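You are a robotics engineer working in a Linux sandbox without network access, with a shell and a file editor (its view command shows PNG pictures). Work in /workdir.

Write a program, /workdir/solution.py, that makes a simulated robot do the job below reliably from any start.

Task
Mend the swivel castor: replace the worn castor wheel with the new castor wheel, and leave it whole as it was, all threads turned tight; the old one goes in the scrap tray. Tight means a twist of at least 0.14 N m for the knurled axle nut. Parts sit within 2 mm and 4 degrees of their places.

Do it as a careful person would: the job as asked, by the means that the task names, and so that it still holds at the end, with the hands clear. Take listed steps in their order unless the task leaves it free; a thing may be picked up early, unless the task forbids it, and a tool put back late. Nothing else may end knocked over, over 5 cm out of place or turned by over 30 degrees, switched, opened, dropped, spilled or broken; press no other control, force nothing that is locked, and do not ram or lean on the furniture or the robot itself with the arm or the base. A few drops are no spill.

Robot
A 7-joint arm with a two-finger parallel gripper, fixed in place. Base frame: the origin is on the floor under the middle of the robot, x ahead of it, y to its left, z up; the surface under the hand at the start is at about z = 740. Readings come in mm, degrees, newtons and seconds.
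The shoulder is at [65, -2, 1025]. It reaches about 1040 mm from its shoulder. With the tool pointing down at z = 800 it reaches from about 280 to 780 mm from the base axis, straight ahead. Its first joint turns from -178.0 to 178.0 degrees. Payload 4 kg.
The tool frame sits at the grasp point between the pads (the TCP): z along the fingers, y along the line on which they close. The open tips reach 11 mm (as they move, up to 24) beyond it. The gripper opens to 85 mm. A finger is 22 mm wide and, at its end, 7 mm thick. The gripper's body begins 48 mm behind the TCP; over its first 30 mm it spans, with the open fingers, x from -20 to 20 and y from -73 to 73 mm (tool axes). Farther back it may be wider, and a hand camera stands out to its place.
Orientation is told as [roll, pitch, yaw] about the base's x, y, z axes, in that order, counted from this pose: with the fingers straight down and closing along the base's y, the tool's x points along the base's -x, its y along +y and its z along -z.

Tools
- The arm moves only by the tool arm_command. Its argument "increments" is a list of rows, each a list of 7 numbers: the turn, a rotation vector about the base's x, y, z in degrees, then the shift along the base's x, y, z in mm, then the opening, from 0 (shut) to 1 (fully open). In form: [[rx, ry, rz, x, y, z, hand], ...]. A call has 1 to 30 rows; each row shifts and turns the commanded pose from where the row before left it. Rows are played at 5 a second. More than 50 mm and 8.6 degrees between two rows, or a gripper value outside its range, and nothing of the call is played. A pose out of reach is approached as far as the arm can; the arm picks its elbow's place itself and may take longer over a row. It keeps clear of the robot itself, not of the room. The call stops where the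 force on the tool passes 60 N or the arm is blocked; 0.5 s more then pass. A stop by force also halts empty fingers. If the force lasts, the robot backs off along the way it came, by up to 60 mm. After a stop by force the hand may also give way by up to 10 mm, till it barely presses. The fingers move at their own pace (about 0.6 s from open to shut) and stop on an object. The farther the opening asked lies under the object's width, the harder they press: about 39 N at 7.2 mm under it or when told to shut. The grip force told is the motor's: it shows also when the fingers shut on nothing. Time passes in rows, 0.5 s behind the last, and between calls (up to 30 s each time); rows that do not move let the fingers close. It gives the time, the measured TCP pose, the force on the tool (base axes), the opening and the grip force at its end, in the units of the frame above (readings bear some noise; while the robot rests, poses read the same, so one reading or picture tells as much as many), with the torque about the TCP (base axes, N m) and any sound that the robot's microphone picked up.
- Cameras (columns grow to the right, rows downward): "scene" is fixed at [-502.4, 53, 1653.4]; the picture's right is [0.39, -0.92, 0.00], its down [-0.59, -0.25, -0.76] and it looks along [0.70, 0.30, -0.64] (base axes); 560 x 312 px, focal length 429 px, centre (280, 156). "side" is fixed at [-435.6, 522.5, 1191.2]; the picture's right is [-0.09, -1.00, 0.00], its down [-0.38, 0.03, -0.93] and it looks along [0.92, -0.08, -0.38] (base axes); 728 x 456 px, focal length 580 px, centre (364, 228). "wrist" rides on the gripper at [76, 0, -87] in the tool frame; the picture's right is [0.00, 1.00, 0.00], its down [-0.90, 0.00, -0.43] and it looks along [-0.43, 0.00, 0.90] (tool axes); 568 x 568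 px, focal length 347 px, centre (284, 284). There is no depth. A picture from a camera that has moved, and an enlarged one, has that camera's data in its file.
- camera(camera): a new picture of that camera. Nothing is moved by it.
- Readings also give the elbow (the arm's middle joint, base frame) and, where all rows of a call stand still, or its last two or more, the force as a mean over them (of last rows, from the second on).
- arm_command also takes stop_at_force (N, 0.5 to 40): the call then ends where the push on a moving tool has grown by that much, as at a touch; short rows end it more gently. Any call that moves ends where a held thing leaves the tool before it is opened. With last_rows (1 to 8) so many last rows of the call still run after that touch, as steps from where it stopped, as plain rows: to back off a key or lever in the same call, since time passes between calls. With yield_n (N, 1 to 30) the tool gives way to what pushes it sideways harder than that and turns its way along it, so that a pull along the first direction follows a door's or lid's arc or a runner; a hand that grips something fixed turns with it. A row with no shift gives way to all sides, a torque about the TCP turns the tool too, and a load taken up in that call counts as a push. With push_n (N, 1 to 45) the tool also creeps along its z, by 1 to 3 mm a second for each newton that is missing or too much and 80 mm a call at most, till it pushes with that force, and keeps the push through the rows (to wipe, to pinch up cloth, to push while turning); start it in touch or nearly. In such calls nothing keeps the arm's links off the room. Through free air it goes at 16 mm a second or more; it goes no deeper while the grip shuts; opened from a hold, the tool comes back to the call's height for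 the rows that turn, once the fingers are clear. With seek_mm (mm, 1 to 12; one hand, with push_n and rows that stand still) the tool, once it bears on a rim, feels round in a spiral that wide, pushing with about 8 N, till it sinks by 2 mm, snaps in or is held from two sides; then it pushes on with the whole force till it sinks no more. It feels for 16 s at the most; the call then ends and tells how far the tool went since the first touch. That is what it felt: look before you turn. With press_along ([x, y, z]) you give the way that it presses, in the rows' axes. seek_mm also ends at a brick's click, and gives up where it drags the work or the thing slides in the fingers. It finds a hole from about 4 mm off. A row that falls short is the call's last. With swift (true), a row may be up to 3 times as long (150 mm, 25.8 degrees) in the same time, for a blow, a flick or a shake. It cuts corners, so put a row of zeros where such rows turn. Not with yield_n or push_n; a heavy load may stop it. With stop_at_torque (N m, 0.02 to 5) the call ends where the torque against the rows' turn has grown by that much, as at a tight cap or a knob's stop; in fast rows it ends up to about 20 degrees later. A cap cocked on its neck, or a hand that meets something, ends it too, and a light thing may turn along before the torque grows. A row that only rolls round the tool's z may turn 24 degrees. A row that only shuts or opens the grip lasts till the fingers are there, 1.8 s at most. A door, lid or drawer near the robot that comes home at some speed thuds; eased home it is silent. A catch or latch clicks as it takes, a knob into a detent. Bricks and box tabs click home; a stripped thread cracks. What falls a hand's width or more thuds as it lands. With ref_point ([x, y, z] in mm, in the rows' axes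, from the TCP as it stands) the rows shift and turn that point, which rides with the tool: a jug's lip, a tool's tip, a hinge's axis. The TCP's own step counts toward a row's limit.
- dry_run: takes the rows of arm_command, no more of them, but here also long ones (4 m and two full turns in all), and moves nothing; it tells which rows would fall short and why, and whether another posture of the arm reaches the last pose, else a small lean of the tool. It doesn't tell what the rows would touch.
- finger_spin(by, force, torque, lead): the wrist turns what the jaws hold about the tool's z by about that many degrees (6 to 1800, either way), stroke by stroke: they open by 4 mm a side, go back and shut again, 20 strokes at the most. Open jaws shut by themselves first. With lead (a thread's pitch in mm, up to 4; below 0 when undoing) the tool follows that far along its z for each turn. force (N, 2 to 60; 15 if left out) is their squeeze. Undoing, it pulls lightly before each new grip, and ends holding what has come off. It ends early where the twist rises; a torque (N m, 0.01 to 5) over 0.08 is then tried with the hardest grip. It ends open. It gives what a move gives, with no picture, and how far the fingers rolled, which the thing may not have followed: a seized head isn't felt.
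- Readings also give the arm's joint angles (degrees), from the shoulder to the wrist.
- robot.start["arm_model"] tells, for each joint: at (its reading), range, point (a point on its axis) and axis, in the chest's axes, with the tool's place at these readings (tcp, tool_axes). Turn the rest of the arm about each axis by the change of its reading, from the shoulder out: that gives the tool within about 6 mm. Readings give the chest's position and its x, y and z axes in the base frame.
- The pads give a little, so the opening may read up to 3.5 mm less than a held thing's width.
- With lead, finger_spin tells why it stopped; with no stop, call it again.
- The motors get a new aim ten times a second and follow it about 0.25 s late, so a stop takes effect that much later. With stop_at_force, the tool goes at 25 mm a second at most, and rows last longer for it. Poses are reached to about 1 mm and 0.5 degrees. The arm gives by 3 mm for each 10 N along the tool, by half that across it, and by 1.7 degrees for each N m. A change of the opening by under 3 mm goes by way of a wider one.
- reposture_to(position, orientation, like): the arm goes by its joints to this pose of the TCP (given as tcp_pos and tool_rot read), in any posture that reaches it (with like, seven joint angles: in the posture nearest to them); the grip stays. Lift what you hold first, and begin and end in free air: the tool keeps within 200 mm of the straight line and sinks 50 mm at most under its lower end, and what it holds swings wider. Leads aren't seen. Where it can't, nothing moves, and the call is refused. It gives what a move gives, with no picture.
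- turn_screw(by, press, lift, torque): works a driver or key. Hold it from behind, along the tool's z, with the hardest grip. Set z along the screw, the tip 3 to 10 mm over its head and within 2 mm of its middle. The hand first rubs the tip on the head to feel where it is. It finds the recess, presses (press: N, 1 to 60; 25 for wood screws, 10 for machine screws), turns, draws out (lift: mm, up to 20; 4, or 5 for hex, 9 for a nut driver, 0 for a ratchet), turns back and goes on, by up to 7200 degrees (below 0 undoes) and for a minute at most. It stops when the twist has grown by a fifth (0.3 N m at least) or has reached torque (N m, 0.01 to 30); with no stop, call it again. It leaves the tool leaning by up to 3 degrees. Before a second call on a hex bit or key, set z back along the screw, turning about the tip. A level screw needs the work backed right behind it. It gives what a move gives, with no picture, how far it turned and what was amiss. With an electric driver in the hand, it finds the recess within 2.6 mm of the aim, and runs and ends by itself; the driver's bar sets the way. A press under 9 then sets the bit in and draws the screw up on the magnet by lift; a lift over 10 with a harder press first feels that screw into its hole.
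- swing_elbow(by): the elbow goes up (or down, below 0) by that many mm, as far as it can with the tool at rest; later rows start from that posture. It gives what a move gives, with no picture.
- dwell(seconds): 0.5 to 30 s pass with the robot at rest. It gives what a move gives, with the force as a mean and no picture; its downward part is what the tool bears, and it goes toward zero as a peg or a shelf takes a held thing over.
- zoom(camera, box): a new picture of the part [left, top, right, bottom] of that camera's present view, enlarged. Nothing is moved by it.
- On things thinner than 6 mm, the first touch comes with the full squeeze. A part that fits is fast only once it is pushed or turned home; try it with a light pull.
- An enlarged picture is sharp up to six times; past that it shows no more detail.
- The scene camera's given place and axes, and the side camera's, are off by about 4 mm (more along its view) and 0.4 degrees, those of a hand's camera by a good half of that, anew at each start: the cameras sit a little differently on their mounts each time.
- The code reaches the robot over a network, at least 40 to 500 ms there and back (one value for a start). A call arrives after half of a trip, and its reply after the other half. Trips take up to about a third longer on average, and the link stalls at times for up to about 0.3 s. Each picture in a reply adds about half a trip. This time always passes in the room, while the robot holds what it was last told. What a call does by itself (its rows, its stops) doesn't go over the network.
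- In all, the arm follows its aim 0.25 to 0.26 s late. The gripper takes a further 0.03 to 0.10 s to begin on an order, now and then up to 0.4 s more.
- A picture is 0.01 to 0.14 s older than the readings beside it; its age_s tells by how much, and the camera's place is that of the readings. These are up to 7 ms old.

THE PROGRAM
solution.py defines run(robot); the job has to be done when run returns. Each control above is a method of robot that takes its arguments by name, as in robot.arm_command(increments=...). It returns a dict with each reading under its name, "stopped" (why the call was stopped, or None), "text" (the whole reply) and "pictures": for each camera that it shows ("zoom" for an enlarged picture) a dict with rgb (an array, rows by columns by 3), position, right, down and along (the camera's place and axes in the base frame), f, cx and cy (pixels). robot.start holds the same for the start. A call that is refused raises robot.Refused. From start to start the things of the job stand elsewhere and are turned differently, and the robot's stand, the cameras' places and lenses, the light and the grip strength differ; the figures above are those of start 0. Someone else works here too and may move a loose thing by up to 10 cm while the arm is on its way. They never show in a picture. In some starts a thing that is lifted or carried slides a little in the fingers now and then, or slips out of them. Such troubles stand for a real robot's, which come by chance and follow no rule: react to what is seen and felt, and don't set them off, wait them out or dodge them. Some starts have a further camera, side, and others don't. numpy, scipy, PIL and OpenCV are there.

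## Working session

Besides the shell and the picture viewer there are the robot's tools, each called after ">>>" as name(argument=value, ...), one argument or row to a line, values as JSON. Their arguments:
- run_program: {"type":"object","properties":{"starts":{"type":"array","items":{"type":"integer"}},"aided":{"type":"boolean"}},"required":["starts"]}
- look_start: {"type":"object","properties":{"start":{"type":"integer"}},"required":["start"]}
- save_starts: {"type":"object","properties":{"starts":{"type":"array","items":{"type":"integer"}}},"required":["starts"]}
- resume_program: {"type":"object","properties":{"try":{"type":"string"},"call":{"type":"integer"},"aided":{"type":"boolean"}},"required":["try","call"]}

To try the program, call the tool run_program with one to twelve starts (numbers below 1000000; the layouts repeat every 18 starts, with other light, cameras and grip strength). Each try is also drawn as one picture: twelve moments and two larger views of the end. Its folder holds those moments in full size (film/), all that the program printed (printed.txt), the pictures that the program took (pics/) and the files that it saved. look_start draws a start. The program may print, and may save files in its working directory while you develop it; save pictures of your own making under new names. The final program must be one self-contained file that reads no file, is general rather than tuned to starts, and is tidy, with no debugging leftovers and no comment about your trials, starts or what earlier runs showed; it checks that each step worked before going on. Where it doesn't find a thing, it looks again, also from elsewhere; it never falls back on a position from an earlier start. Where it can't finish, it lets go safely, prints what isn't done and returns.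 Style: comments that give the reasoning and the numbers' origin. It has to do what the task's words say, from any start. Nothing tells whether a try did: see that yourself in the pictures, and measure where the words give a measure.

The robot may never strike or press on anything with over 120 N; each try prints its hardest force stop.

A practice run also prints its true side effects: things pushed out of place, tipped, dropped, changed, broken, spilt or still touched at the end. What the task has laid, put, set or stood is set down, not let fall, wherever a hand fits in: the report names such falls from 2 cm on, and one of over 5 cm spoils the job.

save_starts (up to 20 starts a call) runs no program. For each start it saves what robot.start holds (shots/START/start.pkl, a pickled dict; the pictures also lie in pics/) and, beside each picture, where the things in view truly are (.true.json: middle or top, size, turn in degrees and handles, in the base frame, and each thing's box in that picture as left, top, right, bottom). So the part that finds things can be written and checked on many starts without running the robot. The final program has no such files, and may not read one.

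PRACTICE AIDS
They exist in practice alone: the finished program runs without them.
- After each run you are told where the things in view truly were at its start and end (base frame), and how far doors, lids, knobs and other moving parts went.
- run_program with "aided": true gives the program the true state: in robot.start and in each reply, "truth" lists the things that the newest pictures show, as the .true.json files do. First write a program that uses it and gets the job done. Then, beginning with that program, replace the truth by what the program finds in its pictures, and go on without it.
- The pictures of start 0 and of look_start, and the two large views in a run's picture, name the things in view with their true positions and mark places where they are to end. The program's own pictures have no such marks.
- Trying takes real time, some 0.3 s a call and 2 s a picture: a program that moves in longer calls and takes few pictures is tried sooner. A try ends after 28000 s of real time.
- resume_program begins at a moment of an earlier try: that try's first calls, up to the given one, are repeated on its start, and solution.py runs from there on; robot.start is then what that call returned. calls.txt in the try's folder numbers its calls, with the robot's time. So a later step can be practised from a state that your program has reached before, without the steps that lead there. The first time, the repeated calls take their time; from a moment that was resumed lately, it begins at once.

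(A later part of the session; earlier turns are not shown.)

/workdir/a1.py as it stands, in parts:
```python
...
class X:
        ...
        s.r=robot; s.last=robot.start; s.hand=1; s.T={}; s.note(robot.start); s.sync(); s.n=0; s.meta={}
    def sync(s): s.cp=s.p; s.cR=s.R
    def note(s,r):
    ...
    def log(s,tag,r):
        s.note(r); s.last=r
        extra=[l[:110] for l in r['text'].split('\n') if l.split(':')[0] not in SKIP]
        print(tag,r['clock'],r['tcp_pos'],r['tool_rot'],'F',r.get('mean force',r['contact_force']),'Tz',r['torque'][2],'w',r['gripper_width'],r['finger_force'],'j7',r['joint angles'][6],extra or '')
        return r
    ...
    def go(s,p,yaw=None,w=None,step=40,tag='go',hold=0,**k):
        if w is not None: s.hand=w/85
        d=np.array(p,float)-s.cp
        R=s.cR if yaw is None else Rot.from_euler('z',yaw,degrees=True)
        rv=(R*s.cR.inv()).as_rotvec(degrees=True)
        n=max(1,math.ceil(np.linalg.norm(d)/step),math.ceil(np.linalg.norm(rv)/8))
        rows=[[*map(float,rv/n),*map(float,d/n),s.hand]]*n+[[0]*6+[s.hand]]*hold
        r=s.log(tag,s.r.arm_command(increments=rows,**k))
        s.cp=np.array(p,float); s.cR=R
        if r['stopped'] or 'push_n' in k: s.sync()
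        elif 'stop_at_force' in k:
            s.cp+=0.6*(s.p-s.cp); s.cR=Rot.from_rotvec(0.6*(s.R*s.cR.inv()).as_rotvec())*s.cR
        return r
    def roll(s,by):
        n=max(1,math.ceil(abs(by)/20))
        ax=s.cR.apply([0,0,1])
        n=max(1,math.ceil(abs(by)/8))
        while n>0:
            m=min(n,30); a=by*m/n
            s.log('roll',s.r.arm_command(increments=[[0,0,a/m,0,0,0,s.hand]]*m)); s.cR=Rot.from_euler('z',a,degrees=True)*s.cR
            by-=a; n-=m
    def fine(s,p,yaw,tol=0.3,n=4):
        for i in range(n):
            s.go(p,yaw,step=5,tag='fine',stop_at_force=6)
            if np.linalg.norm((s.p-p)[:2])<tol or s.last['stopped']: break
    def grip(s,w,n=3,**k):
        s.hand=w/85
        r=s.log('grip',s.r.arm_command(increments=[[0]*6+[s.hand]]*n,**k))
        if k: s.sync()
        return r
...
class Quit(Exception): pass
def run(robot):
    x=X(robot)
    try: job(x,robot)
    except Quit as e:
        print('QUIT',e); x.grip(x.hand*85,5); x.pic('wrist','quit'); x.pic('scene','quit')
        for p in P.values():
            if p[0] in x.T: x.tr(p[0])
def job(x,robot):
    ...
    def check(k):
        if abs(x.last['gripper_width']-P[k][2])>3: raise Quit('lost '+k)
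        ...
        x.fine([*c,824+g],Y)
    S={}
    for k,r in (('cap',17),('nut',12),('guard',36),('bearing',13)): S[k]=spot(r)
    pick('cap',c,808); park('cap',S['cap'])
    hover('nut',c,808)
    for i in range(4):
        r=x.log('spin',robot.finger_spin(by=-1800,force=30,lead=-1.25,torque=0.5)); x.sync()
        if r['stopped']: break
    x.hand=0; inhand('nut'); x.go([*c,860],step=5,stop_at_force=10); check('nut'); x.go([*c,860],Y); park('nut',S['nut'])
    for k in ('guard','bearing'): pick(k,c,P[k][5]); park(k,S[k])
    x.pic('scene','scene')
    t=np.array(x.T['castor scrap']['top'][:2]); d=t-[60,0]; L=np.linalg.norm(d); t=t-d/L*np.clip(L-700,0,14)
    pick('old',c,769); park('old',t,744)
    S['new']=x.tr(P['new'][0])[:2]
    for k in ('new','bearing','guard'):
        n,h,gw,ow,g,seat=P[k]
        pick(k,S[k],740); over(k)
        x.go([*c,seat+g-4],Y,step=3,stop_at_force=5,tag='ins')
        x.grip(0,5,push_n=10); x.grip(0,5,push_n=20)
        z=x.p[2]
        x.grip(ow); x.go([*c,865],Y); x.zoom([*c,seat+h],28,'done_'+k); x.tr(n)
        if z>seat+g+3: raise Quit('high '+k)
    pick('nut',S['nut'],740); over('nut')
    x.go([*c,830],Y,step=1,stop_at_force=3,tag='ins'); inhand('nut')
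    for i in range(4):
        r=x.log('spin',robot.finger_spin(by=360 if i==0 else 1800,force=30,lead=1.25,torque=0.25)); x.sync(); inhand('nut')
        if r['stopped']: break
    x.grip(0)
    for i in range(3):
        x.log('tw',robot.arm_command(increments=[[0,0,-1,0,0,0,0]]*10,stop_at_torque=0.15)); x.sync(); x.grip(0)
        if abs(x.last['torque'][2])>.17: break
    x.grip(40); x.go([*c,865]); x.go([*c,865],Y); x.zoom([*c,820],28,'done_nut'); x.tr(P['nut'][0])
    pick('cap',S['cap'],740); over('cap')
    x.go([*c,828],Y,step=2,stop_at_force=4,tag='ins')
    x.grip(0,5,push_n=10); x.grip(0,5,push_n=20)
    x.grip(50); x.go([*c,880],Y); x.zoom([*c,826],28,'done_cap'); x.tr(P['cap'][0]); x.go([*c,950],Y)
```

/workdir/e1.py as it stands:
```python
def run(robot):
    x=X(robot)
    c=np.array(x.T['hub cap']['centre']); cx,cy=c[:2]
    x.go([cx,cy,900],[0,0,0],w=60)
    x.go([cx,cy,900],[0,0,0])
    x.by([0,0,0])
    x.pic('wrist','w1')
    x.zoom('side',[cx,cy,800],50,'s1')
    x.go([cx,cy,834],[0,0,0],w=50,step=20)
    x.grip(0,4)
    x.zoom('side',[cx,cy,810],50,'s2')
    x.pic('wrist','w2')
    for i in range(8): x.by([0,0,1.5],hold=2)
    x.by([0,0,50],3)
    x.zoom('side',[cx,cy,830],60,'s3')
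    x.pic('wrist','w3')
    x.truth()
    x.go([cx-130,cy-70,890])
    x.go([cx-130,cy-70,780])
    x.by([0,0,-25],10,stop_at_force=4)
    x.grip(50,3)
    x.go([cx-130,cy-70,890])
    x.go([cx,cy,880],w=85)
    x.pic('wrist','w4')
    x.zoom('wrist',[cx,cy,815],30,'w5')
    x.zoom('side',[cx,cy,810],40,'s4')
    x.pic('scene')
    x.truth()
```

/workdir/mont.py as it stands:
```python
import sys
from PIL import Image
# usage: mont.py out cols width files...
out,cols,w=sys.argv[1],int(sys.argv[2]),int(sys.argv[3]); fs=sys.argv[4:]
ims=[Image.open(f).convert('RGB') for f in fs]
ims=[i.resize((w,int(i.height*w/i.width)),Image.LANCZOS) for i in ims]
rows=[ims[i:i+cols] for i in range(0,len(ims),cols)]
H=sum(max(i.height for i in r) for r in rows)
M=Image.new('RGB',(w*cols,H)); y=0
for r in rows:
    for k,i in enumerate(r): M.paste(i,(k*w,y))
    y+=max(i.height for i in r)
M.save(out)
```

```bash
cd /workdir; python3 - <<'E'
s=open('a1.py').read()
s=s.replace("    def sync(s): s.cp=s.p; s.cR=s.R","    def sync(s): s.cp=s.p; s.cR=s.R; s.var=25.")
s=s.replace("""        elif 'stop_at_force' in k:
            s.cp+=0.6*(s.p-s.cp); s.cR=Rot.from_rotvec(0.6*(s.R*s.cR.inv()).as_rotvec())*s.cR
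""","""        else:
            if 'out of reach' in r['text']: raise Quit('reach')
            v=0.12 if 'stop_at_force' in k else 1.5; g=s.var/(s.var+v); s.var=s.var*(1-g)+0.02
            s.cp+=g*(s.p-s.cp); s.cR=Rot.from_rotvec(g*(s.R*s.cR.inv()).as_rotvec())*s.cR
""")
s=s.replace("    def fine(","""    def back(s,Y,j):
        d=(Y-s.last['tool_rot'][2]+180)%360-180
        d+=360*round((j-s.last['joint angles'][6]-d)/360)
        s.roll(d)
    def fine(""")
s=s.replace("check('nut'); x.go([*c,860],Y); park","check('nut'); x.back(Y,-90*sg); x.go([*c,860],Y); park")
s=s.replace("x.go([*c,865]); x.go([*c,865],Y)","x.go([*c,865]); x.back(Y,-90*sg); x.go([*c,865],Y)")
s=s.replace("        x.grip(0,5,push_n=10); x.grip(0,5,push_n=20)\n        z=","        x.go([*c,seat+g-6],Y,step=2,stop_at_force=12,tag='ins')\n        z=")
s=s.replace("    x.grip(0,5,push_n=10); x.grip(0,5,push_n=20)\n","    x.go([*c,826],Y,step=2,stop_at_force=15,tag='ins')\n")
s=s.replace("""        x.log('tw',robot.arm_command(increments=[[0,0,-1,0,0,0,0]]*10,stop_at_torque=0.15)); x.sync(); x.grip(0)
        if abs(x.last['torque'][2])>.17: break""","""        x.log('tw',robot.arm_command(increments=[[0,0,-.4,0,0,0,0]]+[[0]*7]*2))
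        if abs(x.last['torque'][2])>.2: break""").replace("    for i in range(3):\n        x.log('tw'","    for i in range(8):\n        x.log('tw'")
s=s.replace("""    try: job(x,robot)
""","""    import time; print('wall',time.time())
    try: job(x,robot); print('wall',time.time())
""")
open('a1.py','w').write(s)
E
cp a1.py solution.py
```

```text
(no output)
```

>>> run_program(
  starts=[0,1,5,7,8,14],
  aided=true,
)

```text
start 0: the program ran to its end; ended at 328 s after 107 calls; force stops 0; side effects: none; picture: runs/011_start0/film.png
truly, at the start (base frame, mm): new castor wheel middle [143.0, 557.0, 754.0], turned -125.0 degrees; thread guard middle [300.0, 480.0, 803.0], turned 0.0 degrees; hub cap middle [300.0, 480.0, 817.0], turned 0.0 degrees; worn castor wheel middle [300.0, 480.0, 783.0], turned 0.0 degrees; castor scrap top [507.0, 436.0, 744.0], turned 19.0 degrees; purple gift box middle [-55.0, 480.0, 757.0], turned 0.0 degrees; scrap tray middle [507.0, 436.0, 756.0], turned 19.0 degrees
truly, at the end (base frame, mm): new castor wheel middle [143.0, 557.0, 754.0], turned -125.0 degrees; wheel bearing middle [270.0, 350.0, 747.0], turned 0.0 degrees; thread guard middle [159.0, 443.0, 745.0], turned 0.0 degrees; knurled axle nut middle [330.0, 370.0, 746.0], turned -12.0 degrees; hub cap middle [219.0, 400.0, 749.0], turned -13.0 degrees; worn castor wheel middle [474.0, 449.0, 772.0], turned -5.0 degrees; castor scrap top [506.0, 437.0, 744.0], turned 18.0 degrees; scrap tray middle [506.0, 437.0, 756.0], turned 18.0 degrees; castor leaflet middle [407.0, 777.0, 873.0], turned 2.0 degrees
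.5, 349.7, 857.3] [0.0, 0.0, -26.5] F [0.3, -1.1, -0.7] Tz 0.0 w 26.1 39.2 j7 69.1 
go 305.4 [269.3, 350.3, 780.3] [-0.1, -0.1, -26.5] F [-0.7, -0.3, -1.1] Tz 0.01 w 26.1 38.6 j7 62.4 
     wheel bearing [269.0, 350.0, 757.0] 0.0 0 [750.0, 763.0]
   off [ -0.3  -0.3 -23.3]
down 307.8 [270.2, 350.0, 770.1] [-0.1, -0.1, -26.5] F [-0.6, 0.5, 0.1] Tz -0.01 w 26.1 38.8 j7 61.7 ['stopped in row 7: the force on the tool changed by as much as was asked; the commanded pose now lies on the ro']
grip 309.2 [271.3, 350.7, 770.5] [-0.1, 0.0, -26.5] F [0.02, -0.11, -0.07] Tz 0.0 w 41.7 0.0 j7 61.8 
go 310.5 [269.4, 351.8, 865.8] [0.1, -0.1, -26.5] F [0.6, -0.8, -0.1] Tz 0.03 w 41.7 0.0 j7 69.1 
go 312.1 [300.4, 479.8, 866.0] [-0.3, -0.1, -26.5] F [0.6, 0.6, 0.4] Tz -0.01 w 59.3 0.2 j7 69.2 
     worn castor wheel [300.0, 480.0, 783.0] 0.0 0 [769.0, 797.0]
go 313.3 [299.5, 479.4, 850.6] [0.0, 0.3, -26.5] F [0.2, 0.3, 0.7] Tz 0.01 w 59.3 0.1 j7 68.7 
     worn castor wheel [300.0, 480.0, 783.0] 0.0 0 [769.0, 797.0]
go 315.1 [297.6, 479.5, 828.8] [0.1, 0.1, -26.6] F [0.4, -0.3, -0.3] Tz 0.0 w 43.3 0.1 j7 67.2 
fine 316.5 [300.9, 478.9, 809.3] [0.1, 0.1, -26.6] F [0.1, -0.3, 1.1] Tz -0.02 w 43.3 0.0 j7 66.9 
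fine 317.3 [300.9, 479.0, 809.8] [0.2, 0.1, -26.6] F [-0.4, 0.7, -0.1] Tz -0.02 w 43.3 0.1 j7 66.9 
fine 318.1 [300.3, 480.0, 809.6] [0.1, 0.1, -26.6] F [0.8, 0.4, 0.5] Tz -0.01 w 43.3 0.0 j7 66.8 
fine 319.0 [300.0, 481.0, 809.7] [0.1, 0.1, -26.6] F [-0.1, 0.5, -0.5] Tz 0.0 w 43.3 0.0 j7 66.8 
grip 320.4 [299.9, 480.7, 809.9] [-0.1, -0.1, -26.7] F [-1.02, -0.35, 0.83] Tz -0.01 w 34.4 38.5 j7 66.7 
     worn castor wheel [300.0, 480.0, 783.0] 0.0 0 [769.0, 797.0]
   off [  0.1  -0.7 -26.9]
lift 323.8 [299.4, 480.1, 867.7] [0.0, -0.2, -26.7] F [0.3, 0.1, -1.3] Tz -0.01 w 34.4 38.7 j7 68.8 
go 326.3 [507.9, 437.3, 864.8] [-0.2, 0.2, -26.6] F [0.0, -0.5, -0.3] Tz -0.01 w 0.1 19.7 j7 93.3 
QUIT lost old
grip 327.1 [508.4, 437.2, 865.5] [-0.2, 0.0, -26.6] F [-0.22, -0.11, 0.19] Tz 0.01 w 0.1 20.3 j7 93.3 ['stopped in row 1: the held thing left the tool; the commanded pose is now the measured one']
     hub cap [219.0, 400.0, 749.0] -13.0 0 [740.0, 757.0]
     knurled axle nut [330.0, 370.0, 746.0] -12.0 0 [740.0, 752.0]
     thread guard [159.0, 443.0, 745.0] 0.0 0 [740.0, 750.0]
     wheel bearing [270.0, 350.0, 747.0] 0.0 0 [740.0, 753.0]
     worn castor wheel [474.0, 449.0, 772.0] -5.0 19 [736.0, 808.0]
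     new castor wheel [143.0, 557.0, 754.0] -125.0 0 [740.0, 768.0]

start 1: the program ran to its end; ended at 663 s after 220 calls; force stops 0; side effects: none; picture: runs/011_start1/film.png
truly, at the start (base frame, mm): new castor wheel middle [690.0, 96.0, 754.0], turned -31.0 degrees; thread guard middle [680.0, -50.0, 803.0], turned -90.0 degrees; hub cap middle [680.0, -50.0, 817.0], turned -90.0 degrees; worn castor wheel middle [680.0, -50.0, 783.0], turned -90.0 degrees; castor scrap top [723.0, -283.0, 744.0], turned -105.0 degrees
truly, at the end (base frame, mm): new castor wheel middle [680.0, -49.0, 783.0], turned -32.0 degrees; thread guard middle [680.0, -49.0, 803.0], turned -90.0 degrees; hub cap middle [680.0, -50.0, 818.0], turned -89.0 degrees; worn castor wheel middle [711.0, -278.0, 758.0], turned -90.0 degrees; castor scrap top [723.0, -284.0, 744.0], turned -105.0 degrees; scrap tray middle [723.0, -284.0, 756.0], turned -105.0 degrees; castor leaflet middle [973.0, 22.0, 873.0], turned -86.0 degrees; purple gift box middle [680.0, 305.0, 757.0], turned -90.0 degrees
[-0.6, 0.6, -94.6] F [0.5, 0.0, -0.4] Tz -0.03 w 40.4 0.1 j7 81.0 
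go 634.8 [680.4, -50.0, 864.4] [-0.3, -0.1, -94.8] F [-0.3, -0.2, -0.4] Tz 0.01 w 40.4 0.0 j7 80.2 
     knurled axle nut [680.0, -50.0, 814.0] -81.0 0 [808.0, 820.0]
go 636.6 [599.6, 29.8, 864.5] [-0.1, -0.3, -94.8] F [-0.9, 0.0, -0.1] Tz 0.03 w 60.5 0.2 j7 69.5 
     hub cap [600.0, 31.0, 749.0] -90.0 0 [740.0, 757.0]
go 638.2 [600.8, 31.4, 807.6] [-0.1, 0.1, -94.8] F [-0.3, -0.7, -0.1] Tz -0.01 w 60.5 0.1 j7 68.3 
     hub cap [600.0, 31.0, 749.0] -90.0 0 [740.0, 757.0]
go 640.1 [599.9, 30.8, 787.5] [0.0, 0.1, -94.8] F [-0.5, 0.6, 0.7] Tz -0.03 w 50.1 0.0 j7 67.8 
fine 641.9 [600.5, 31.4, 765.6] [0.0, 0.1, -94.8] F [0.2, -0.6, -0.3] Tz 0.02 w 50.1 0.1 j7 67.2 
fine 642.8 [599.6, 31.2, 766.1] [0.0, 0.1, -94.8] F [-0.8, 0.3, 0.1] Tz 0.0 w 50.1 0.2 j7 67.2 
fine 643.7 [599.7, 31.0, 764.8] [0.0, 0.1, -94.3] F [0.4, 0.6, 0.0] Tz -0.05 w 50.1 0.1 j7 67.6 
grip 645.2 [599.7, 31.0, 764.9] [0.0, 0.1, -94.3] F [0.05, -0.03, -0.05] Tz -0.01 w 34.0 42.6 j7 67.6 
     hub cap [600.0, 31.0, 749.0] -90.0 1 [740.0, 758.0]
   off [  0.3   0.  -15.9]
lift 647.4 [599.7, 30.6, 855.1] [0.0, 0.1, -94.3] F [0.4, 0.1, 0.5] Tz -0.01 w 34.0 42.2 j7 69.8 
go 649.1 [679.8, -50.9, 855.1] [-0.1, -0.1, -94.7] F [-0.3, -0.7, 0.2] Tz 0.01 w 34.0 42.6 j7 80.1 
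     hub cap [679.0, -51.0, 840.0] -90.0 1 [830.0, 849.0]
   off [ -0.8  -0.1 -15.1]
fine 650.8 [679.4, -50.4, 849.2] [0.0, -0.2, -94.7] F [0.4, -0.8, -0.5] Tz 0.01 w 34.0 43.0 j7 79.9 
fine 651.7 [680.5, -50.0, 849.4] [0.0, -0.2, -94.7] F [-0.5, 0.1, -0.7] Tz -0.05 w 34.0 42.7 j7 79.9 
fine 652.6 [680.4, -50.2, 849.4] [0.0, -0.2, -94.7] F [-0.4, 0.4, -0.2] Tz -0.03 w 34.0 42.4 j7 79.9 
fine 653.5 [680.4, -50.1, 849.4] [0.0, -0.2, -94.7] F [-0.5, 0.4, -0.4] Tz 0.01 w 34.0 43.0 j7 79.9 
ins 656.2 [680.7, -49.8, 834.0] [0.0, -0.2, -94.7] F [0.3, -1.0, 1.1] Tz -0.01 w 34.0 42.7 j7 79.6 ['stopped in row 10: the force on the tool changed by as much as was asked; the commanded pose now lies on the r']
ins 658.0 [680.3, -50.0, 833.3] [0.6, 0.2, -94.4] F [-1.0, 0.1, 10.3] Tz 0.0 w 34.0 42.4 j7 79.9 
grip 659.9 [680.5, -50.1, 832.9] [0.5, 0.1, -94.4] F [-0.04, -0.15, -0.07] Tz 0.03 w 49.6 0.2 j7 80.0 
go 661.0 [678.8, -49.9, 873.5] [-0.3, 0.1, -94.4] F [0.3, -0.4, 0.3] Tz -0.01 w 49.6 0.1 j7 80.8 
     hub cap [680.0, -50.0, 818.0] -89.0 0 [809.0, 827.0]
go 662.6 [680.0, -49.5, 945.2] [-0.4, 0.2, -94.4] F [0.0, 0.3, 0.8] Tz -0.02 w 49.6 0.1 j7 82.2 
wall 1797946003.1026242

start 5: the program ran to its end; ended at 703 s after 230 calls; force stops 0; side effects: none; picture: runs/011_start5/film.png
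truly, at the start (base frame, mm): new castor wheel middle [501.0, 125.0, 754.0], turned -60.0 degrees; thread guard middle [580.0, 0.0, 803.0], turned -90.0 degrees; hub cap middle [580.0, 0.0, 817.0], turned -90.0 degrees; worn castor wheel middle [580.0, 0.0, 783.0], turned -90.0 degrees; castor scrap top [678.0, -230.0, 744.0], turned -104.0 degrees; scrap tray middle [678.0, -230.0, 756.0], turned -104.0 degrees
truly, at the end (base frame, mm): new castor wheel middle [580.0, 0.0, 783.0], turned -60.0 degrees; thread guard middle [581.0, 1.0, 803.0], turned -90.0 degrees; hub cap middle [580.0, 0.0, 817.0], turned -90.0 degrees; worn castor wheel middle [678.0, -230.0, 758.0], turned -90.0 degrees; castor scrap top [678.0, -230.0, 744.0], turned -104.0 degrees; castor leaflet middle [844.0, 126.0, 873.0], turned -93.0 degrees; scrap tray middle [678.0, -230.0, 756.0], turned -104.0 degrees; purple gift box middle [580.0, 355.0, 757.0], turned -90.0 degrees
.6] [-0.2, -0.2, 90.2] F [-1.2, -0.8, 0.3] Tz 0.02 w 40.3 0.1 j7 -75.2 
     knurled axle nut [580.0, 0.0, 814.0] 75.0 0 [808.0, 820.0]
go 673.4 [500.1, -78.9, 867.6] [0.0, -0.2, 90.2] F [1.2, 0.0, -0.2] Tz -0.02 w 60.1 0.1 j7 -64.0 
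     hub cap [501.0, -80.0, 749.0] -90.0 0 [740.0, 757.0]
go 675.2 [500.6, -81.4, 809.0] [0.3, 0.0, 90.2] F [-1.3, -0.1, 0.6] Tz 0.01 w 60.1 0.0 j7 -61.1 
     hub cap [501.0, -80.0, 749.0] -90.0 0 [740.0, 757.0]
go 677.4 [500.7, -80.0, 788.1] [0.2, 0.0, 89.7] F [-0.5, 0.4, -0.2] Tz 0.01 w 50.5 0.1 j7 -60.6 
fine 679.2 [501.1, -79.4, 763.9] [0.2, 0.0, 89.7] F [0.2, -0.6, 0.6] Tz 0.01 w 50.5 0.0 j7 -59.5 
fine 680.2 [501.5, -80.1, 765.5] [-0.1, 0.4, 90.2] F [-0.8, -0.2, -0.3] Tz -0.01 w 50.5 0.1 j7 -59.4 
fine 681.2 [501.0, -79.1, 765.2] [-0.3, -0.2, 90.2] F [-1.1, 1.1, -0.1] Tz 0.01 w 50.5 0.1 j7 -58.7 
fine 682.2 [500.7, -80.8, 765.5] [0.2, 0.0, 90.2] F [0.3, -0.1, 0.4] Tz -0.02 w 50.5 0.0 j7 -59.0 
grip 683.8 [500.6, -80.8, 765.4] [0.2, 0.0, 90.2] F [0.1, -0.1, 0.26] Tz -0.01 w 34.1 37.5 j7 -59.0 
     hub cap [501.0, -80.0, 749.0] -90.0 0 [740.0, 758.0]
   off [  0.4   0.8 -16.4]
lift 686.4 [499.6, -79.9, 854.8] [-0.1, 0.0, 90.1] F [0.5, -0.4, 0.5] Tz 0.02 w 34.1 38.0 j7 -63.3 
go 688.4 [579.2, 1.2, 855.5] [-0.1, 0.0, 90.1] F [-0.5, 0.2, -0.6] Tz 0.0 w 34.1 38.0 j7 -75.0 
     hub cap [579.0, 2.0, 839.0] -90.0 0 [830.0, 848.0]
   off [ -0.2   0.8 -16.5]
fine 690.2 [580.5, 0.1, 849.4] [0.0, -0.1, 90.1] F [0.5, 0.3, -0.5] Tz 0.01 w 34.1 37.8 j7 -74.7 
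fine 691.2 [580.6, 0.3, 849.8] [-0.1, -0.1, 90.1] F [0.7, -0.9, -0.6] Tz 0.0 w 34.1 37.8 j7 -74.7 
fine 692.2 [580.6, 0.3, 849.7] [-0.1, -0.1, 90.1] F [0.8, 0.9, 1.0] Tz 0.01 w 34.1 37.9 j7 -74.7 
fine 693.2 [580.6, 0.3, 849.8] [-0.1, -0.1, 90.1] F [0.1, 0.4, -0.3] Tz 0.0 w 34.1 37.5 j7 -74.7 
ins 696.0 [579.6, -0.5, 834.8] [-0.1, 0.0, 90.1] F [1.2, -1.6, -0.1] Tz 0.05 w 34.1 38.0 j7 -74.1 ['stopped in row 10: the force on the tool changed by as much as was asked; the commanded pose now lies on the r']
ins 697.8 [580.0, -0.8, 833.6] [0.0, 0.1, 89.6] F [-2.4, -2.2, 11.8] Tz -0.03 w 34.1 37.8 j7 -74.5 ['heard: snap']
grip 699.9 [580.0, -0.8, 833.6] [0.0, 0.0, 89.7] F [-0.07, -0.25, 0.1] Tz 0.02 w 50.4 0.1 j7 -74.5 
go 701.2 [579.9, 0.6, 872.8] [-0.1, 0.0, 90.2] F [0.3, 0.0, 0.0] Tz 0.01 w 50.4 0.0 j7 -75.4 
     hub cap [580.0, 0.0, 817.0] -90.0 0 [808.0, 826.0]
go 703.1 [580.0, 0.5, 944.0] [-0.1, 0.1, 90.2] F [-0.1, 0.2, 0.0] Tz -0.01 w 50.4 0.0 j7 -77.5 
wall 1797946031.5095217

start 7: the program ran to its end; ended at 690 s after 231 calls; force stops 0; side effects: none; picture: runs/011_start7/film.png
truly, at the start (base frame, mm): new castor wheel middle [438.0, -3.0, 754.0], turned 66.0 degrees; thread guard middle [580.0, 0.0, 803.0], turned -90.0 degrees; hub cap middle [580.0, 0.0, 817.0], turned -90.0 degrees; worn castor wheel middle [580.0, 0.0, 783.0], turned -90.0 degrees; castor scrap top [645.0, -256.0, 744.0], turned -91.0 degrees; purple gift box middle [580.0, 355.0, 757.0], turned -90.0 degrees
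truly, at the end (base frame, mm): new castor wheel middle [580.0, 1.0, 783.0], turned 66.0 degrees; thread guard middle [580.0, 0.0, 803.0], turned -90.0 degrees; hub cap middle [580.0, 0.0, 817.0], turned -90.0 degrees; worn castor wheel middle [645.0, -257.0, 758.0], turned -90.0 degrees; castor scrap top [645.0, -256.0, 744.0], turned -91.0 degrees; castor leaflet middle [875.0, -51.0, 873.0], turned -87.0 degrees; scrap tray middle [645.0, -256.0, 756.0], turned -91.0 degrees; purple gift box middle [580.0, 355.0, 757.0], turned -90.0 degrees
814.0] -90.0 0 [808.0, 820.0]
go 661.2 [499.4, 77.6, 864.1] [0.4, 0.1, -90.3] F [0.0, -0.6, 0.0] Tz 0.0 w 60.8 0.1 j7 64.3 
     hub cap [499.0, 81.0, 749.0] -90.0 0 [740.0, 757.0]
go 663.0 [501.2, 79.9, 807.3] [0.1, 0.2, -90.3] F [0.3, 0.0, -0.2] Tz -0.01 w 60.8 0.2 j7 61.8 
     hub cap [499.0, 81.0, 749.0] -90.0 0 [740.0, 757.0]
go 665.1 [500.1, 81.1, 787.4] [0.2, 0.2, -89.8] F [0.7, -0.9, 0.3] Tz -0.03 w 50.6 0.2 j7 60.9 
fine 666.9 [499.5, 82.2, 764.5] [0.2, 0.2, -89.7] F [0.9, -0.9, 0.6] Tz -0.02 w 50.6 0.1 j7 59.8 
fine 667.9 [499.1, 81.5, 766.0] [0.1, -0.3, -90.3] F [-0.2, -0.1, -0.1] Tz 0.0 w 50.6 0.0 j7 59.1 
fine 668.9 [499.0, 80.5, 766.3] [-0.4, -0.1, -90.3] F [-0.2, 0.2, -0.5] Tz -0.01 w 50.6 0.1 j7 59.6 
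fine 669.9 [498.1, 80.7, 766.2] [-0.4, -0.1, -90.3] F [-0.3, 0.1, 0.3] Tz -0.01 w 50.6 0.0 j7 59.5 
grip 671.5 [498.9, 81.3, 767.5] [0.1, -0.2, -89.7] F [-0.63, 0.37, 1.64] Tz -0.03 w 33.8 43.7 j7 59.5 
     hub cap [499.0, 80.0, 749.0] -90.0 0 [740.0, 758.0]
   off [  0.1  -1.3 -18.5]
lift 673.9 [500.2, 79.3, 856.8] [-0.1, 0.0, -89.8] F [-0.5, 0.3, -0.1] Tz -0.03 w 33.8 43.8 j7 64.2 
go 675.7 [582.8, 2.7, 854.4] [-0.1, 0.0, -89.7] F [0.4, -0.3, -0.4] Tz 0.0 w 33.8 43.4 j7 75.6 
     hub cap [583.0, 1.0, 836.0] -90.0 0 [827.0, 845.0]
   off [  0.2  -1.7 -18.4]
fine 677.5 [580.7, 0.3, 849.4] [0.1, -0.1, -89.8] F [0.2, 0.0, -1.2] Tz -0.02 w 33.8 43.7 j7 75.5 
fine 678.5 [579.9, 0.8, 849.4] [0.1, -0.1, -89.8] F [-0.5, -1.1, -0.7] Tz -0.01 w 33.8 44.0 j7 75.4 
fine 679.5 [579.5, -0.4, 849.4] [0.1, 0.0, -89.8] F [0.9, 0.1, -0.2] Tz 0.03 w 33.8 43.6 j7 75.5 
fine 680.5 [579.6, -0.4, 849.6] [0.1, -0.1, -89.8] F [-0.5, 0.5, -0.9] Tz 0.03 w 33.8 43.5 j7 75.5 
ins 682.7 [579.7, 0.9, 838.5] [0.0, 0.0, -90.3] F [1.0, 1.6, -0.3] Tz -0.02 w 33.8 43.6 j7 74.8 ['stopped in row 7: the force on the tool changed by as much as was asked; the commanded pose now lies on the ro']
ins 684.8 [579.9, 1.4, 835.4] [0.2, 0.0, -89.9] F [-2.1, 2.9, -0.3] Tz 0.02 w 33.8 43.8 j7 74.8 ['heard: snap', 'stopped in row 7: the force on the tool changed by as much as was asked; the commanded pose now lies on the ro']
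grip 686.4 [580.6, 0.2, 835.4] [-0.1, 0.1, -89.8] F [-0.37, 0.65, -0.03] Tz 0.02 w 50.0 0.1 j7 75.2 
go 687.6 [581.6, -1.0, 882.2] [0.0, 0.1, -89.9] F [0.1, 0.4, -0.6] Tz 0.0 w 50.0 0.0 j7 76.7 
     hub cap [580.0, 0.0, 817.0] -90.0 0 [808.0, 826.0]
go 689.4 [579.3, -2.0, 950.9] [0.1, 0.1, -89.9] F [0.2, 0.0, -0.5] Tz 0.02 w 50.0 0.0 j7 78.6 
wall 1797945992.6701372

start 8: the program ran to its end; ended at 341 s after 118 calls; force stops 0; side effects: castor wheel is still touched; picture: runs/011_start8/film.png
truly, at the start (base frame, mm): new castor wheel middle [309.0, 571.0, 754.0], turned -97.0 degrees; thread guard middle [410.0, 481.0, 803.0], turned -45.0 degrees; hub cap middle [410.0, 481.0, 817.0], turned -45.0 degrees; worn castor wheel middle [410.0, 481.0, 783.0], turned -45.0 degrees; castor scrap top [615.0, 339.0, 744.0], turned -51.0 degrees; purple gift box middle [159.0, 732.0, 757.0], turned -45.0 degrees
truly, at the end (base frame, mm): new castor wheel middle [257.0, 564.0, 754.0], turned -91.0 degrees; wheel bearing middle [467.0, 326.0, 747.0], turned -45.0 degrees; thread guard middle [326.0, 396.0, 745.0], turned -45.0 degrees; knurled axle nut middle [297.0, 467.0, 746.0], turned -51.0 degrees; hub cap middle [410.0, 367.0, 749.0], turned -45.0 degrees; worn castor wheel middle [615.0, 339.0, 758.0], turned -49.0 degrees; castor scrap top [615.0, 339.0, 744.0], turned -51.0 degrees; purple gift box middle [159.0, 732.0, 757.0], turned -45.0 degrees; castor leaflet middle [631.0, 655.0, 873.0], turned -45.0 degrees; scrap tray middle [615.0, 339.0, 756.0], turned -51.0 degrees; pink gift box middle [-33.0, 822.0, 757.0], turned -45.0 degrees; teal gift box middle [104.0, 960.0, 757.0], turned -45.0 degrees
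482.3, 809.8] [-0.1, -0.2, -36.1] F [1.1, -0.5, 0.4] Tz -0.01 w 44.7 0.1 j7 72.9 
fine 316.1 [410.9, 481.9, 808.7] [-0.1, -0.2, -36.1] F [-0.3, -0.5, -0.7] Tz -0.01 w 44.7 0.1 j7 73.0 
grip 317.5 [410.3, 481.7, 809.3] [0.1, -0.1, -36.0] F [-0.71, -1.65, 0.31] Tz 0.0 w 34.0 38.6 j7 73.0 
     worn castor wheel [411.0, 481.0, 783.0] -45.0 0 [769.0, 797.0]
   off [  0.7  -0.7 -26.3]
lift 320.7 [411.1, 482.5, 866.8] [0.3, -0.1, -36.0] F [0.5, -0.2, -1.3] Tz 0.0 w 34.0 38.1 j7 74.5 
go 324.0 [616.0, 342.1, 865.7] [0.1, 0.3, -36.1] F [0.6, 0.2, -1.2] Tz 0.02 w 34.0 38.8 j7 100.5 
go 325.1 [615.6, 341.0, 793.7] [0.2, 0.2, -36.1] F [-1.5, -0.5, -1.0] Tz -0.01 w 34.0 39.0 j7 99.1 
     worn castor wheel [616.0, 341.0, 767.0] -45.0 0 [753.0, 782.0]
   off [  0.4   0.  -26.7]
down 327.6 [615.4, 339.0, 784.6] [0.2, 0.2, -36.1] F [0.5, 0.6, 0.8] Tz 0.02 w 33.7 39.4 j7 98.9 ['stopped in row 8: the force on the tool changed by as much as was asked; the commanded pose now lies on the ro']
grip 329.1 [614.3, 339.4, 784.7] [0.2, 0.2, -36.1] F [-0.07, -0.16, 0.0] Tz -0.01 w 44.0 0.0 j7 98.7 
go 331.1 [615.8, 339.1, 862.4] [-0.2, 0.0, -36.1] F [0.7, -0.3, -0.3] Tz 0.02 w 44.0 0.0 j7 100.5 
     new castor wheel [309.0, 571.0, 754.0] -97.0 0 [740.0, 768.0]
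go 333.6 [305.6, 571.4, 863.5] [-0.1, -0.3, -36.2] F [0.8, 0.2, -0.4] Tz -0.03 w 59.8 0.2 j7 63.7 
     new castor wheel [309.0, 571.0, 754.0] -97.0 0 [740.0, 768.0]
go 334.8 [307.1, 570.0, 817.7] [0.1, 0.0, -36.1] F [1.3, -0.2, -0.2] Tz 0.03 w 59.8 0.1 j7 63.0 
     new castor wheel [288.0, 567.0, 754.0] -99.0 0 [740.0, 768.0]
go 335.9 [288.6, 567.1, 801.1] [0.3, 0.1, -35.7] F [-0.7, 0.1, -0.9] Tz 0.03 w 44.0 0.1 j7 60.8 
fine 337.3 [288.6, 567.2, 789.8] [0.1, 0.1, -35.7] F [-0.1, -2.0, 0.2] Tz 0.05 w 44.4 1.0 j7 60.7 ['stopped in row 4: the force on the tool changed by as much as was asked; the commanded pose now lies on the ro']
grip 338.9 [289.5, 567.5, 791.7] [0.1, 0.0, -35.7] F [-0.66, -1.4, 3.62] Tz -0.02 w 0.2 28.8 j7 60.8 
QUIT lost new
grip 340.5 [289.5, 567.5, 791.7] [0.1, 0.0, -35.7] F [-0.44, -1.49, 4.43] Tz 0.0 w 0.2 28.6 j7 60.8 
     hub cap [410.0, 367.0, 749.0] -45.0 0 [740.0, 757.0]
     knurled axle nut [297.0, 467.0, 746.0] -51.0 0 [740.0, 752.0]
     thread guard [326.0, 396.0, 745.0] -45.0 0 [740.0, 750.0]
     wheel bearing [467.0, 326.0, 747.0] -45.0 0 [740.0, 753.0]
     worn castor wheel [615.0, 339.0, 758.0] -49.0 0 [744.0, 772.0]
     new castor wheel [257.0, 564.0, 754.0] -91.0 0 [740.0, 768.0]

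start 14: the program ran to its end; ended at 628 s after 232 calls; force stops 0; side effects: none; picture: runs/011_start14/film.png
truly, at the start (base frame, mm): new castor wheel middle [643.0, 105.0, 754.0], turned 49.0 degrees; thread guard middle [630.0, -50.0, 803.0], turned -90.0 degrees; hub cap middle [630.0, -50.0, 817.0], turned -90.0 degrees; worn castor wheel middle [630.0, -50.0, 783.0], turned -90.0 degrees; castor scrap top [682.0, -250.0, 744.0], turned -65.0 degrees; scrap tray middle [682.0, -250.0, 756.0], turned -65.0 degrees
truly, at the end (base frame, mm): new castor wheel middle [630.0, -50.0, 783.0], turned 49.0 degrees; thread guard middle [631.0, -50.0, 803.0], turned -90.0 degrees; hub cap middle [630.0, -50.0, 817.0], turned -89.0 degrees; worn castor wheel middle [682.0, -249.0, 758.0], turned -90.0 degrees; castor scrap top [682.0, -250.0, 744.0], turned -65.0 degrees; scrap tray middle [682.0, -250.0, 756.0], turned -65.0 degrees; castor leaflet middle [926.0, -16.0, 873.0], turned -88.0 degrees; purple gift box middle [630.0, 305.0, 757.0], turned -90.0 degrees
7.0] F [0.4, 0.1, 0.7] Tz -0.02 w 40.1 0.0 j7 -84.1 
roll 603.9 [629.9, -49.2, 865.2] [-0.9, 0.8, 85.2] F [0.4, 0.8, 0.9] Tz -0.02 w 40.1 0.1 j7 -77.0 
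go 604.6 [630.7, -51.2, 864.6] [0.0, -0.1, 85.1] F [-0.4, -0.4, -0.3] Tz 0.01 w 40.1 0.0 j7 -76.5 
     knurled axle nut [630.0, -50.0, 814.0] 98.0 0 [808.0, 820.0]
go 606.0 [549.0, 29.9, 865.1] [-0.2, 0.0, 85.1] F [-1.0, -0.4, 0.0] Tz 0.01 w 60.6 0.0 j7 -83.2 
     hub cap [550.0, 30.0, 749.0] -90.0 0 [740.0, 757.0]
go 607.2 [548.2, 31.5, 808.4] [0.1, -0.1, 84.6] F [0.2, 0.3, -0.1] Tz 0.02 w 60.6 0.0 j7 -81.4 
     hub cap [550.0, 30.0, 749.0] -90.0 0 [740.0, 757.0]
go 608.7 [549.5, 30.6, 789.1] [0.1, -0.1, 84.6] F [-0.4, 1.1, 0.2] Tz -0.02 w 50.5 0.1 j7 -80.6 
fine 610.3 [551.3, 30.1, 765.4] [0.1, -0.1, 85.1] F [-0.1, 0.4, 0.2] Tz 0.02 w 50.5 0.0 j7 -79.3 
fine 611.0 [550.6, 29.2, 766.4] [0.1, -0.1, 85.1] F [-0.3, -0.5, 0.1] Tz 0.01 w 50.5 0.1 j7 -79.2 
fine 611.8 [549.8, 30.1, 765.4] [0.1, -0.1, 85.1] F [0.3, -0.4, 0.3] Tz 0.01 w 50.5 0.1 j7 -79.2 
grip 613.7 [549.8, 30.1, 765.4] [0.1, -0.1, 84.7] F [0.02, -0.04, -0.02] Tz -0.02 w 33.8 33.2 j7 -79.6 
     hub cap [550.0, 30.0, 749.0] -90.0 0 [740.0, 758.0]
   off [  0.2  -0.1 -16.4]
lift 615.5 [548.9, 30.5, 856.0] [0.2, -0.1, 84.7] F [-1.1, -0.2, 0.5] Tz 0.0 w 33.8 32.8 j7 -83.0 
go 617.0 [628.9, -50.5, 853.9] [-0.1, 0.2, 84.7] F [-0.2, -0.5, 0.0] Tz -0.02 w 33.8 32.9 j7 -76.7 
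     hub cap [629.0, -51.0, 837.0] -90.0 0 [828.0, 846.0]
   off [  0.1  -0.5 -16.9]
fine 618.2 [629.6, -50.2, 847.8] [-0.2, 0.3, 84.7] F [-0.1, 0.5, -1.1] Tz 0.04 w 33.8 32.3 j7 -76.6 
fine 619.0 [629.7, -50.3, 849.5] [0.2, -0.1, 85.2] F [-0.1, 0.8, 0.5] Tz 0.01 w 33.8 32.2 j7 -76.1 
fine 619.7 [630.0, -50.1, 849.3] [0.1, -0.1, 85.2] F [0.0, 0.3, -0.7] Tz 0.0 w 33.8 32.7 j7 -76.1 
ins 622.5 [630.2, -49.2, 834.5] [0.1, -0.1, 84.7] F [0.4, 0.1, 0.7] Tz -0.02 w 33.8 32.6 j7 -76.2 ['stopped in row 11: the force on the tool changed by as much as was asked; the commanded pose now lies on the r']
ins 624.0 [630.0, -49.4, 833.4] [-0.1, -0.2, 85.2] F [-3.7, 2.5, 13.0] Tz -0.02 w 33.8 33.3 j7 -75.5 ['heard: snap']
grip 625.8 [630.0, -49.4, 833.4] [-0.1, -0.1, 85.2] F [-0.09, 0.04, -0.17] Tz 0.0 w 49.7 0.1 j7 -75.6 
go 626.8 [630.2, -50.7, 871.5] [-0.1, 0.4, 84.8] F [0.5, -0.3, -0.1] Tz -0.02 w 49.7 0.1 j7 -77.2 
     hub cap [630.0, -50.0, 817.0] -89.0 0 [808.0, 826.0]
go 628.0 [629.8, -50.9, 942.3] [-0.1, 0.5, 84.8] F [1.0, 0.5, -1.4] Tz -0.02 w 49.7 0.1 j7 -78.8 
wall 1797945997.4548855
```

```bash
cd /workdir; grep -h wall runs/011*/printed.txt | tr '\n' ' '; for s in 0 1 5 7 8 14; do echo; echo == $s; grep -B1 '   off' runs/011_start$s/printed.txt | grep -v '^--' | paste - - | sed -E 's/^ *([a-z]+)[a-z ]* \[[^]]*\] [-0-9.]* ([0-9]+) \[[^]]*\]\s*off/\1 \2/' | tr -s ' ' | tr '\n' ';' | sed 's/\[ /[/g' | cut -c1-800; echo; grep -h '^tw' runs/011_start$s/printed.txt | sed -E 's/.*, ([-0-9.]+)\] F.*(Tz [-0-9.]+).*/\1 \2/' | tr '\n' ';'; grep -ho "heard[^']*" runs/011_start$s/printed.txt | tr '\n' ';'; done; python3 mont.py /tmp/a.png 3 560 runs/011_start0/k*quit.png runs/011_start1/k*done_cap.png
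```

```text
wall 1797945646.1594627 wall 1797945644.6429539 wall 1797946003.1026242 wall 1797945634.7822556 wall 1797945997.4548855 wall 1797945634.4763525 wall 1797946031.5095217 wall 1797945634.6553733 wall 1797945992.6701372 wall 1797945634.1218946 
== 0
hub 0 [-0.1 0.3 -17.4];hub 0 [0. 0.3 -18.4];knurled 1 [0.4 0. -18.9];knurled 1 [0.4 -0.3 -19.2];thread 0 [1.1 -0.4 -23. ];thread 1 [0.6 -0.1 -22.5];wheel 0 [-0.5 0.4 -24.1];wheel 0 [-0.3 -0.3 -23.3];worn 0 [0.1 -0.7 -26.9];

heard: pop;
== 1
hub 0 [-0.1 0.8 -16.9];hub 0 [0.2 0.8 -16.4];knurled 2 [0.2 0.6 -21.4];knurled 1 [-0.2 -0.3 -20.8];thread 0 [-0.2 -0.8 -22.3];thread 1 [-0.5 0. -22.5];wheel 0 [0.2 0.4 -24.4];wheel 0 [-0.2 0.2 -23.4];worn 0 [0.1 -0.3 -26.5];worn 0 [-0.2 0.4 -26.1];new 0 [0.3 0.6 -27. ];new 1 [-0.2 -0.2 -26.9];wheel 0 [-0.1 0.3 -21.6];wheel 0 [0.1 1.4 -21. ];thread 0 [0. 0.5 -22.3];thread 1 [0. 0.7 -22.2];knurled 0 [0. 0. -18.7];knurled 0 [0. -0.7 -18.7];knurled 0 [0. -0.4 -18.4];knurled 0 [0. -0.6 -18.5];knurled 0 [0.1 0. -19.4];knurled 0 [0. -0.8 -20.3];knurled 0 [0.2 -0.7 -21.8];hub 1 [0.3 0. -15.9];hub 1 [-0.8 -0.1 -15.1];

81.6 Tz 0.19;81.4 Tz 0.21;heard: pop;
== 5
hub 0 [0.1 -0.3 -16.8];hub 0 [0.1 0. -16.6];knurled 2 [0.5 0.6 -20. ];knurled 2 [-0.6 0.2 -20.6];thread 1 [-0.4 -0.6 -22.4];thread 1 [-0.4 -1.1 -22.2];wheel 0 [0.6 -0.6 -24.6];wheel 0 [-0.1 -0.1 -24. ];worn 0 [0. 0. -27.4];worn 0 [0.7 -0.5 -27.7];new 0 [0.2 0.1 -26.3];new 0 [-0.3 -0.7 -25.9];wheel 1 [0.1 -0.5 -22.5];wheel 1 [-0.2 -0.8 -22.6];thread 0 [-0.2 0.1 -20.5];thread 0 [0.2 -0.1 -20.9];knurled 0 [-0.4 0. -17.8];knurled 0 [-0.3 0.2 -17. ];knurled 0 [-0.2 0.1 -18.1];knurled 0 [-0.1 -0.3 -18. ];knurled 0 [0.2 0.1 -18.8];knurled 0 [0.6 -0.5 -19.2];knurled 0 [0.4 -0.4 -20.6];hub 0 [0.4 0.8 -16.4];hub 0 [-0.2 0.8 -16.5];

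147.6 Tz 0.18;147.4 Tz 0.2;147.0 Tz 0.33;heard: pop;heard: snap;
== 7
hub 0 [0.3 0.5 -17. ];hub 0 [-0.3 0.7 -16.9];knurled 1 [-0.8 -0.3 -21.5];knurled 1 [-0.1 0.6 -21. ];thread 1 [0.2 -0.1 -23.5];thread 1 [0.3 0. -23.1];wheel 0 [-0.2 -0.3 -24.2];wheel 0 [-0.5 -0.3 -23. ];worn 0 [0. -0.5 -27.2];worn 0 [-0.5 -0.2 -27.8];new 0 [0.3 1.3 -26.7];new 0 [0.4 1. -26.1];wheel 0 [-0.3 0.4 -22.7];wheel 0 [-0.4 1. -23.1];thread 0 [0.4 1.1 -21.6];thread 0 [-0.8 -0.2 -21.8];knurled 0 [-0.1 -0.3 -19.4];knurled 0 [0.3 -0.2 -18.3];knurled 0 [0.2 -0.2 -18.9];knurled 0 [0. -0.2 -19.2];knurled 0 [-0.5 -0.5 -20.1];knurled 0 [0.5 -0.7 -20.7];knurled 0 [0.2 -0.7 -22.1];hub 0 [0.1 -1.3 -18.5];hub 0 [0.2 -1.7 -18.4];

72.0 Tz 0.25;heard: pop;heard: snap;
== 8
hub 0 [0. -0.1 -16.6];hub 1 [0.3 -0.7 -16.8];knurled 1 [-0.4 -0.2 -21.3];knurled 1 [-0.2 -0.6 -21. ];thread 1 [0.6 -0.2 -23.6];thread 1 [-0.1 -0.2 -23.5];wheel 0 [-0.3 0. -24.6];wheel 0 [-0.3 -0.4 -23.8];worn 0 [0.7 -0.7 -26.3];worn 0 [0.4 0. -26.7];

heard: pop;
== 14
hub 0 [-0.1 0. -16.3];hub 0 [0.1 0.7 -16. ];knurled 1 [-0.4 -0.3 -18.8];knurled 1 [0.3 0.2 -18.8];thread 2 [-0.1 0. -22.9];thread 2 [-0.7 -0.4 -23.3];wheel 0 [0.3 0.1 -23. ];wheel 1 [-0.4 0. -23.6];worn 0 [0.2 0.6 -27.4];worn 1 [0.1 1. -27.1];new 0 [-0.3 -0.2 -26.8];new 0 [-0.2 -0.1 -26.9];wheel 0 [0.2 0. -23.2];wheel 1 [-0.3 0. -23.4];thread 0 [0.5 -0.2 -23.2];thread 1 [0.4 0.7 -22.9];knurled 0 [-0.3 0.1 -18.6];knurled 0 [0.1 -0.2 -18.2];knurled 0 [0. -0.6 -18.5];knurled 0 [0.1 -0.6 -18.7];knurled 0 [0.2 -0.1 -19.1];knurled 0 [-0.7 -0.2 -19.9];knurled 0 [0.1 -0.3 -20.8];hub 0 [0.2 -0.1 -16.4];hub 0 [0.1 -0.5 -16.9];

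77.6 Tz 0.19;77.5 Tz 0.26;heard: pop;heard: snap;
```

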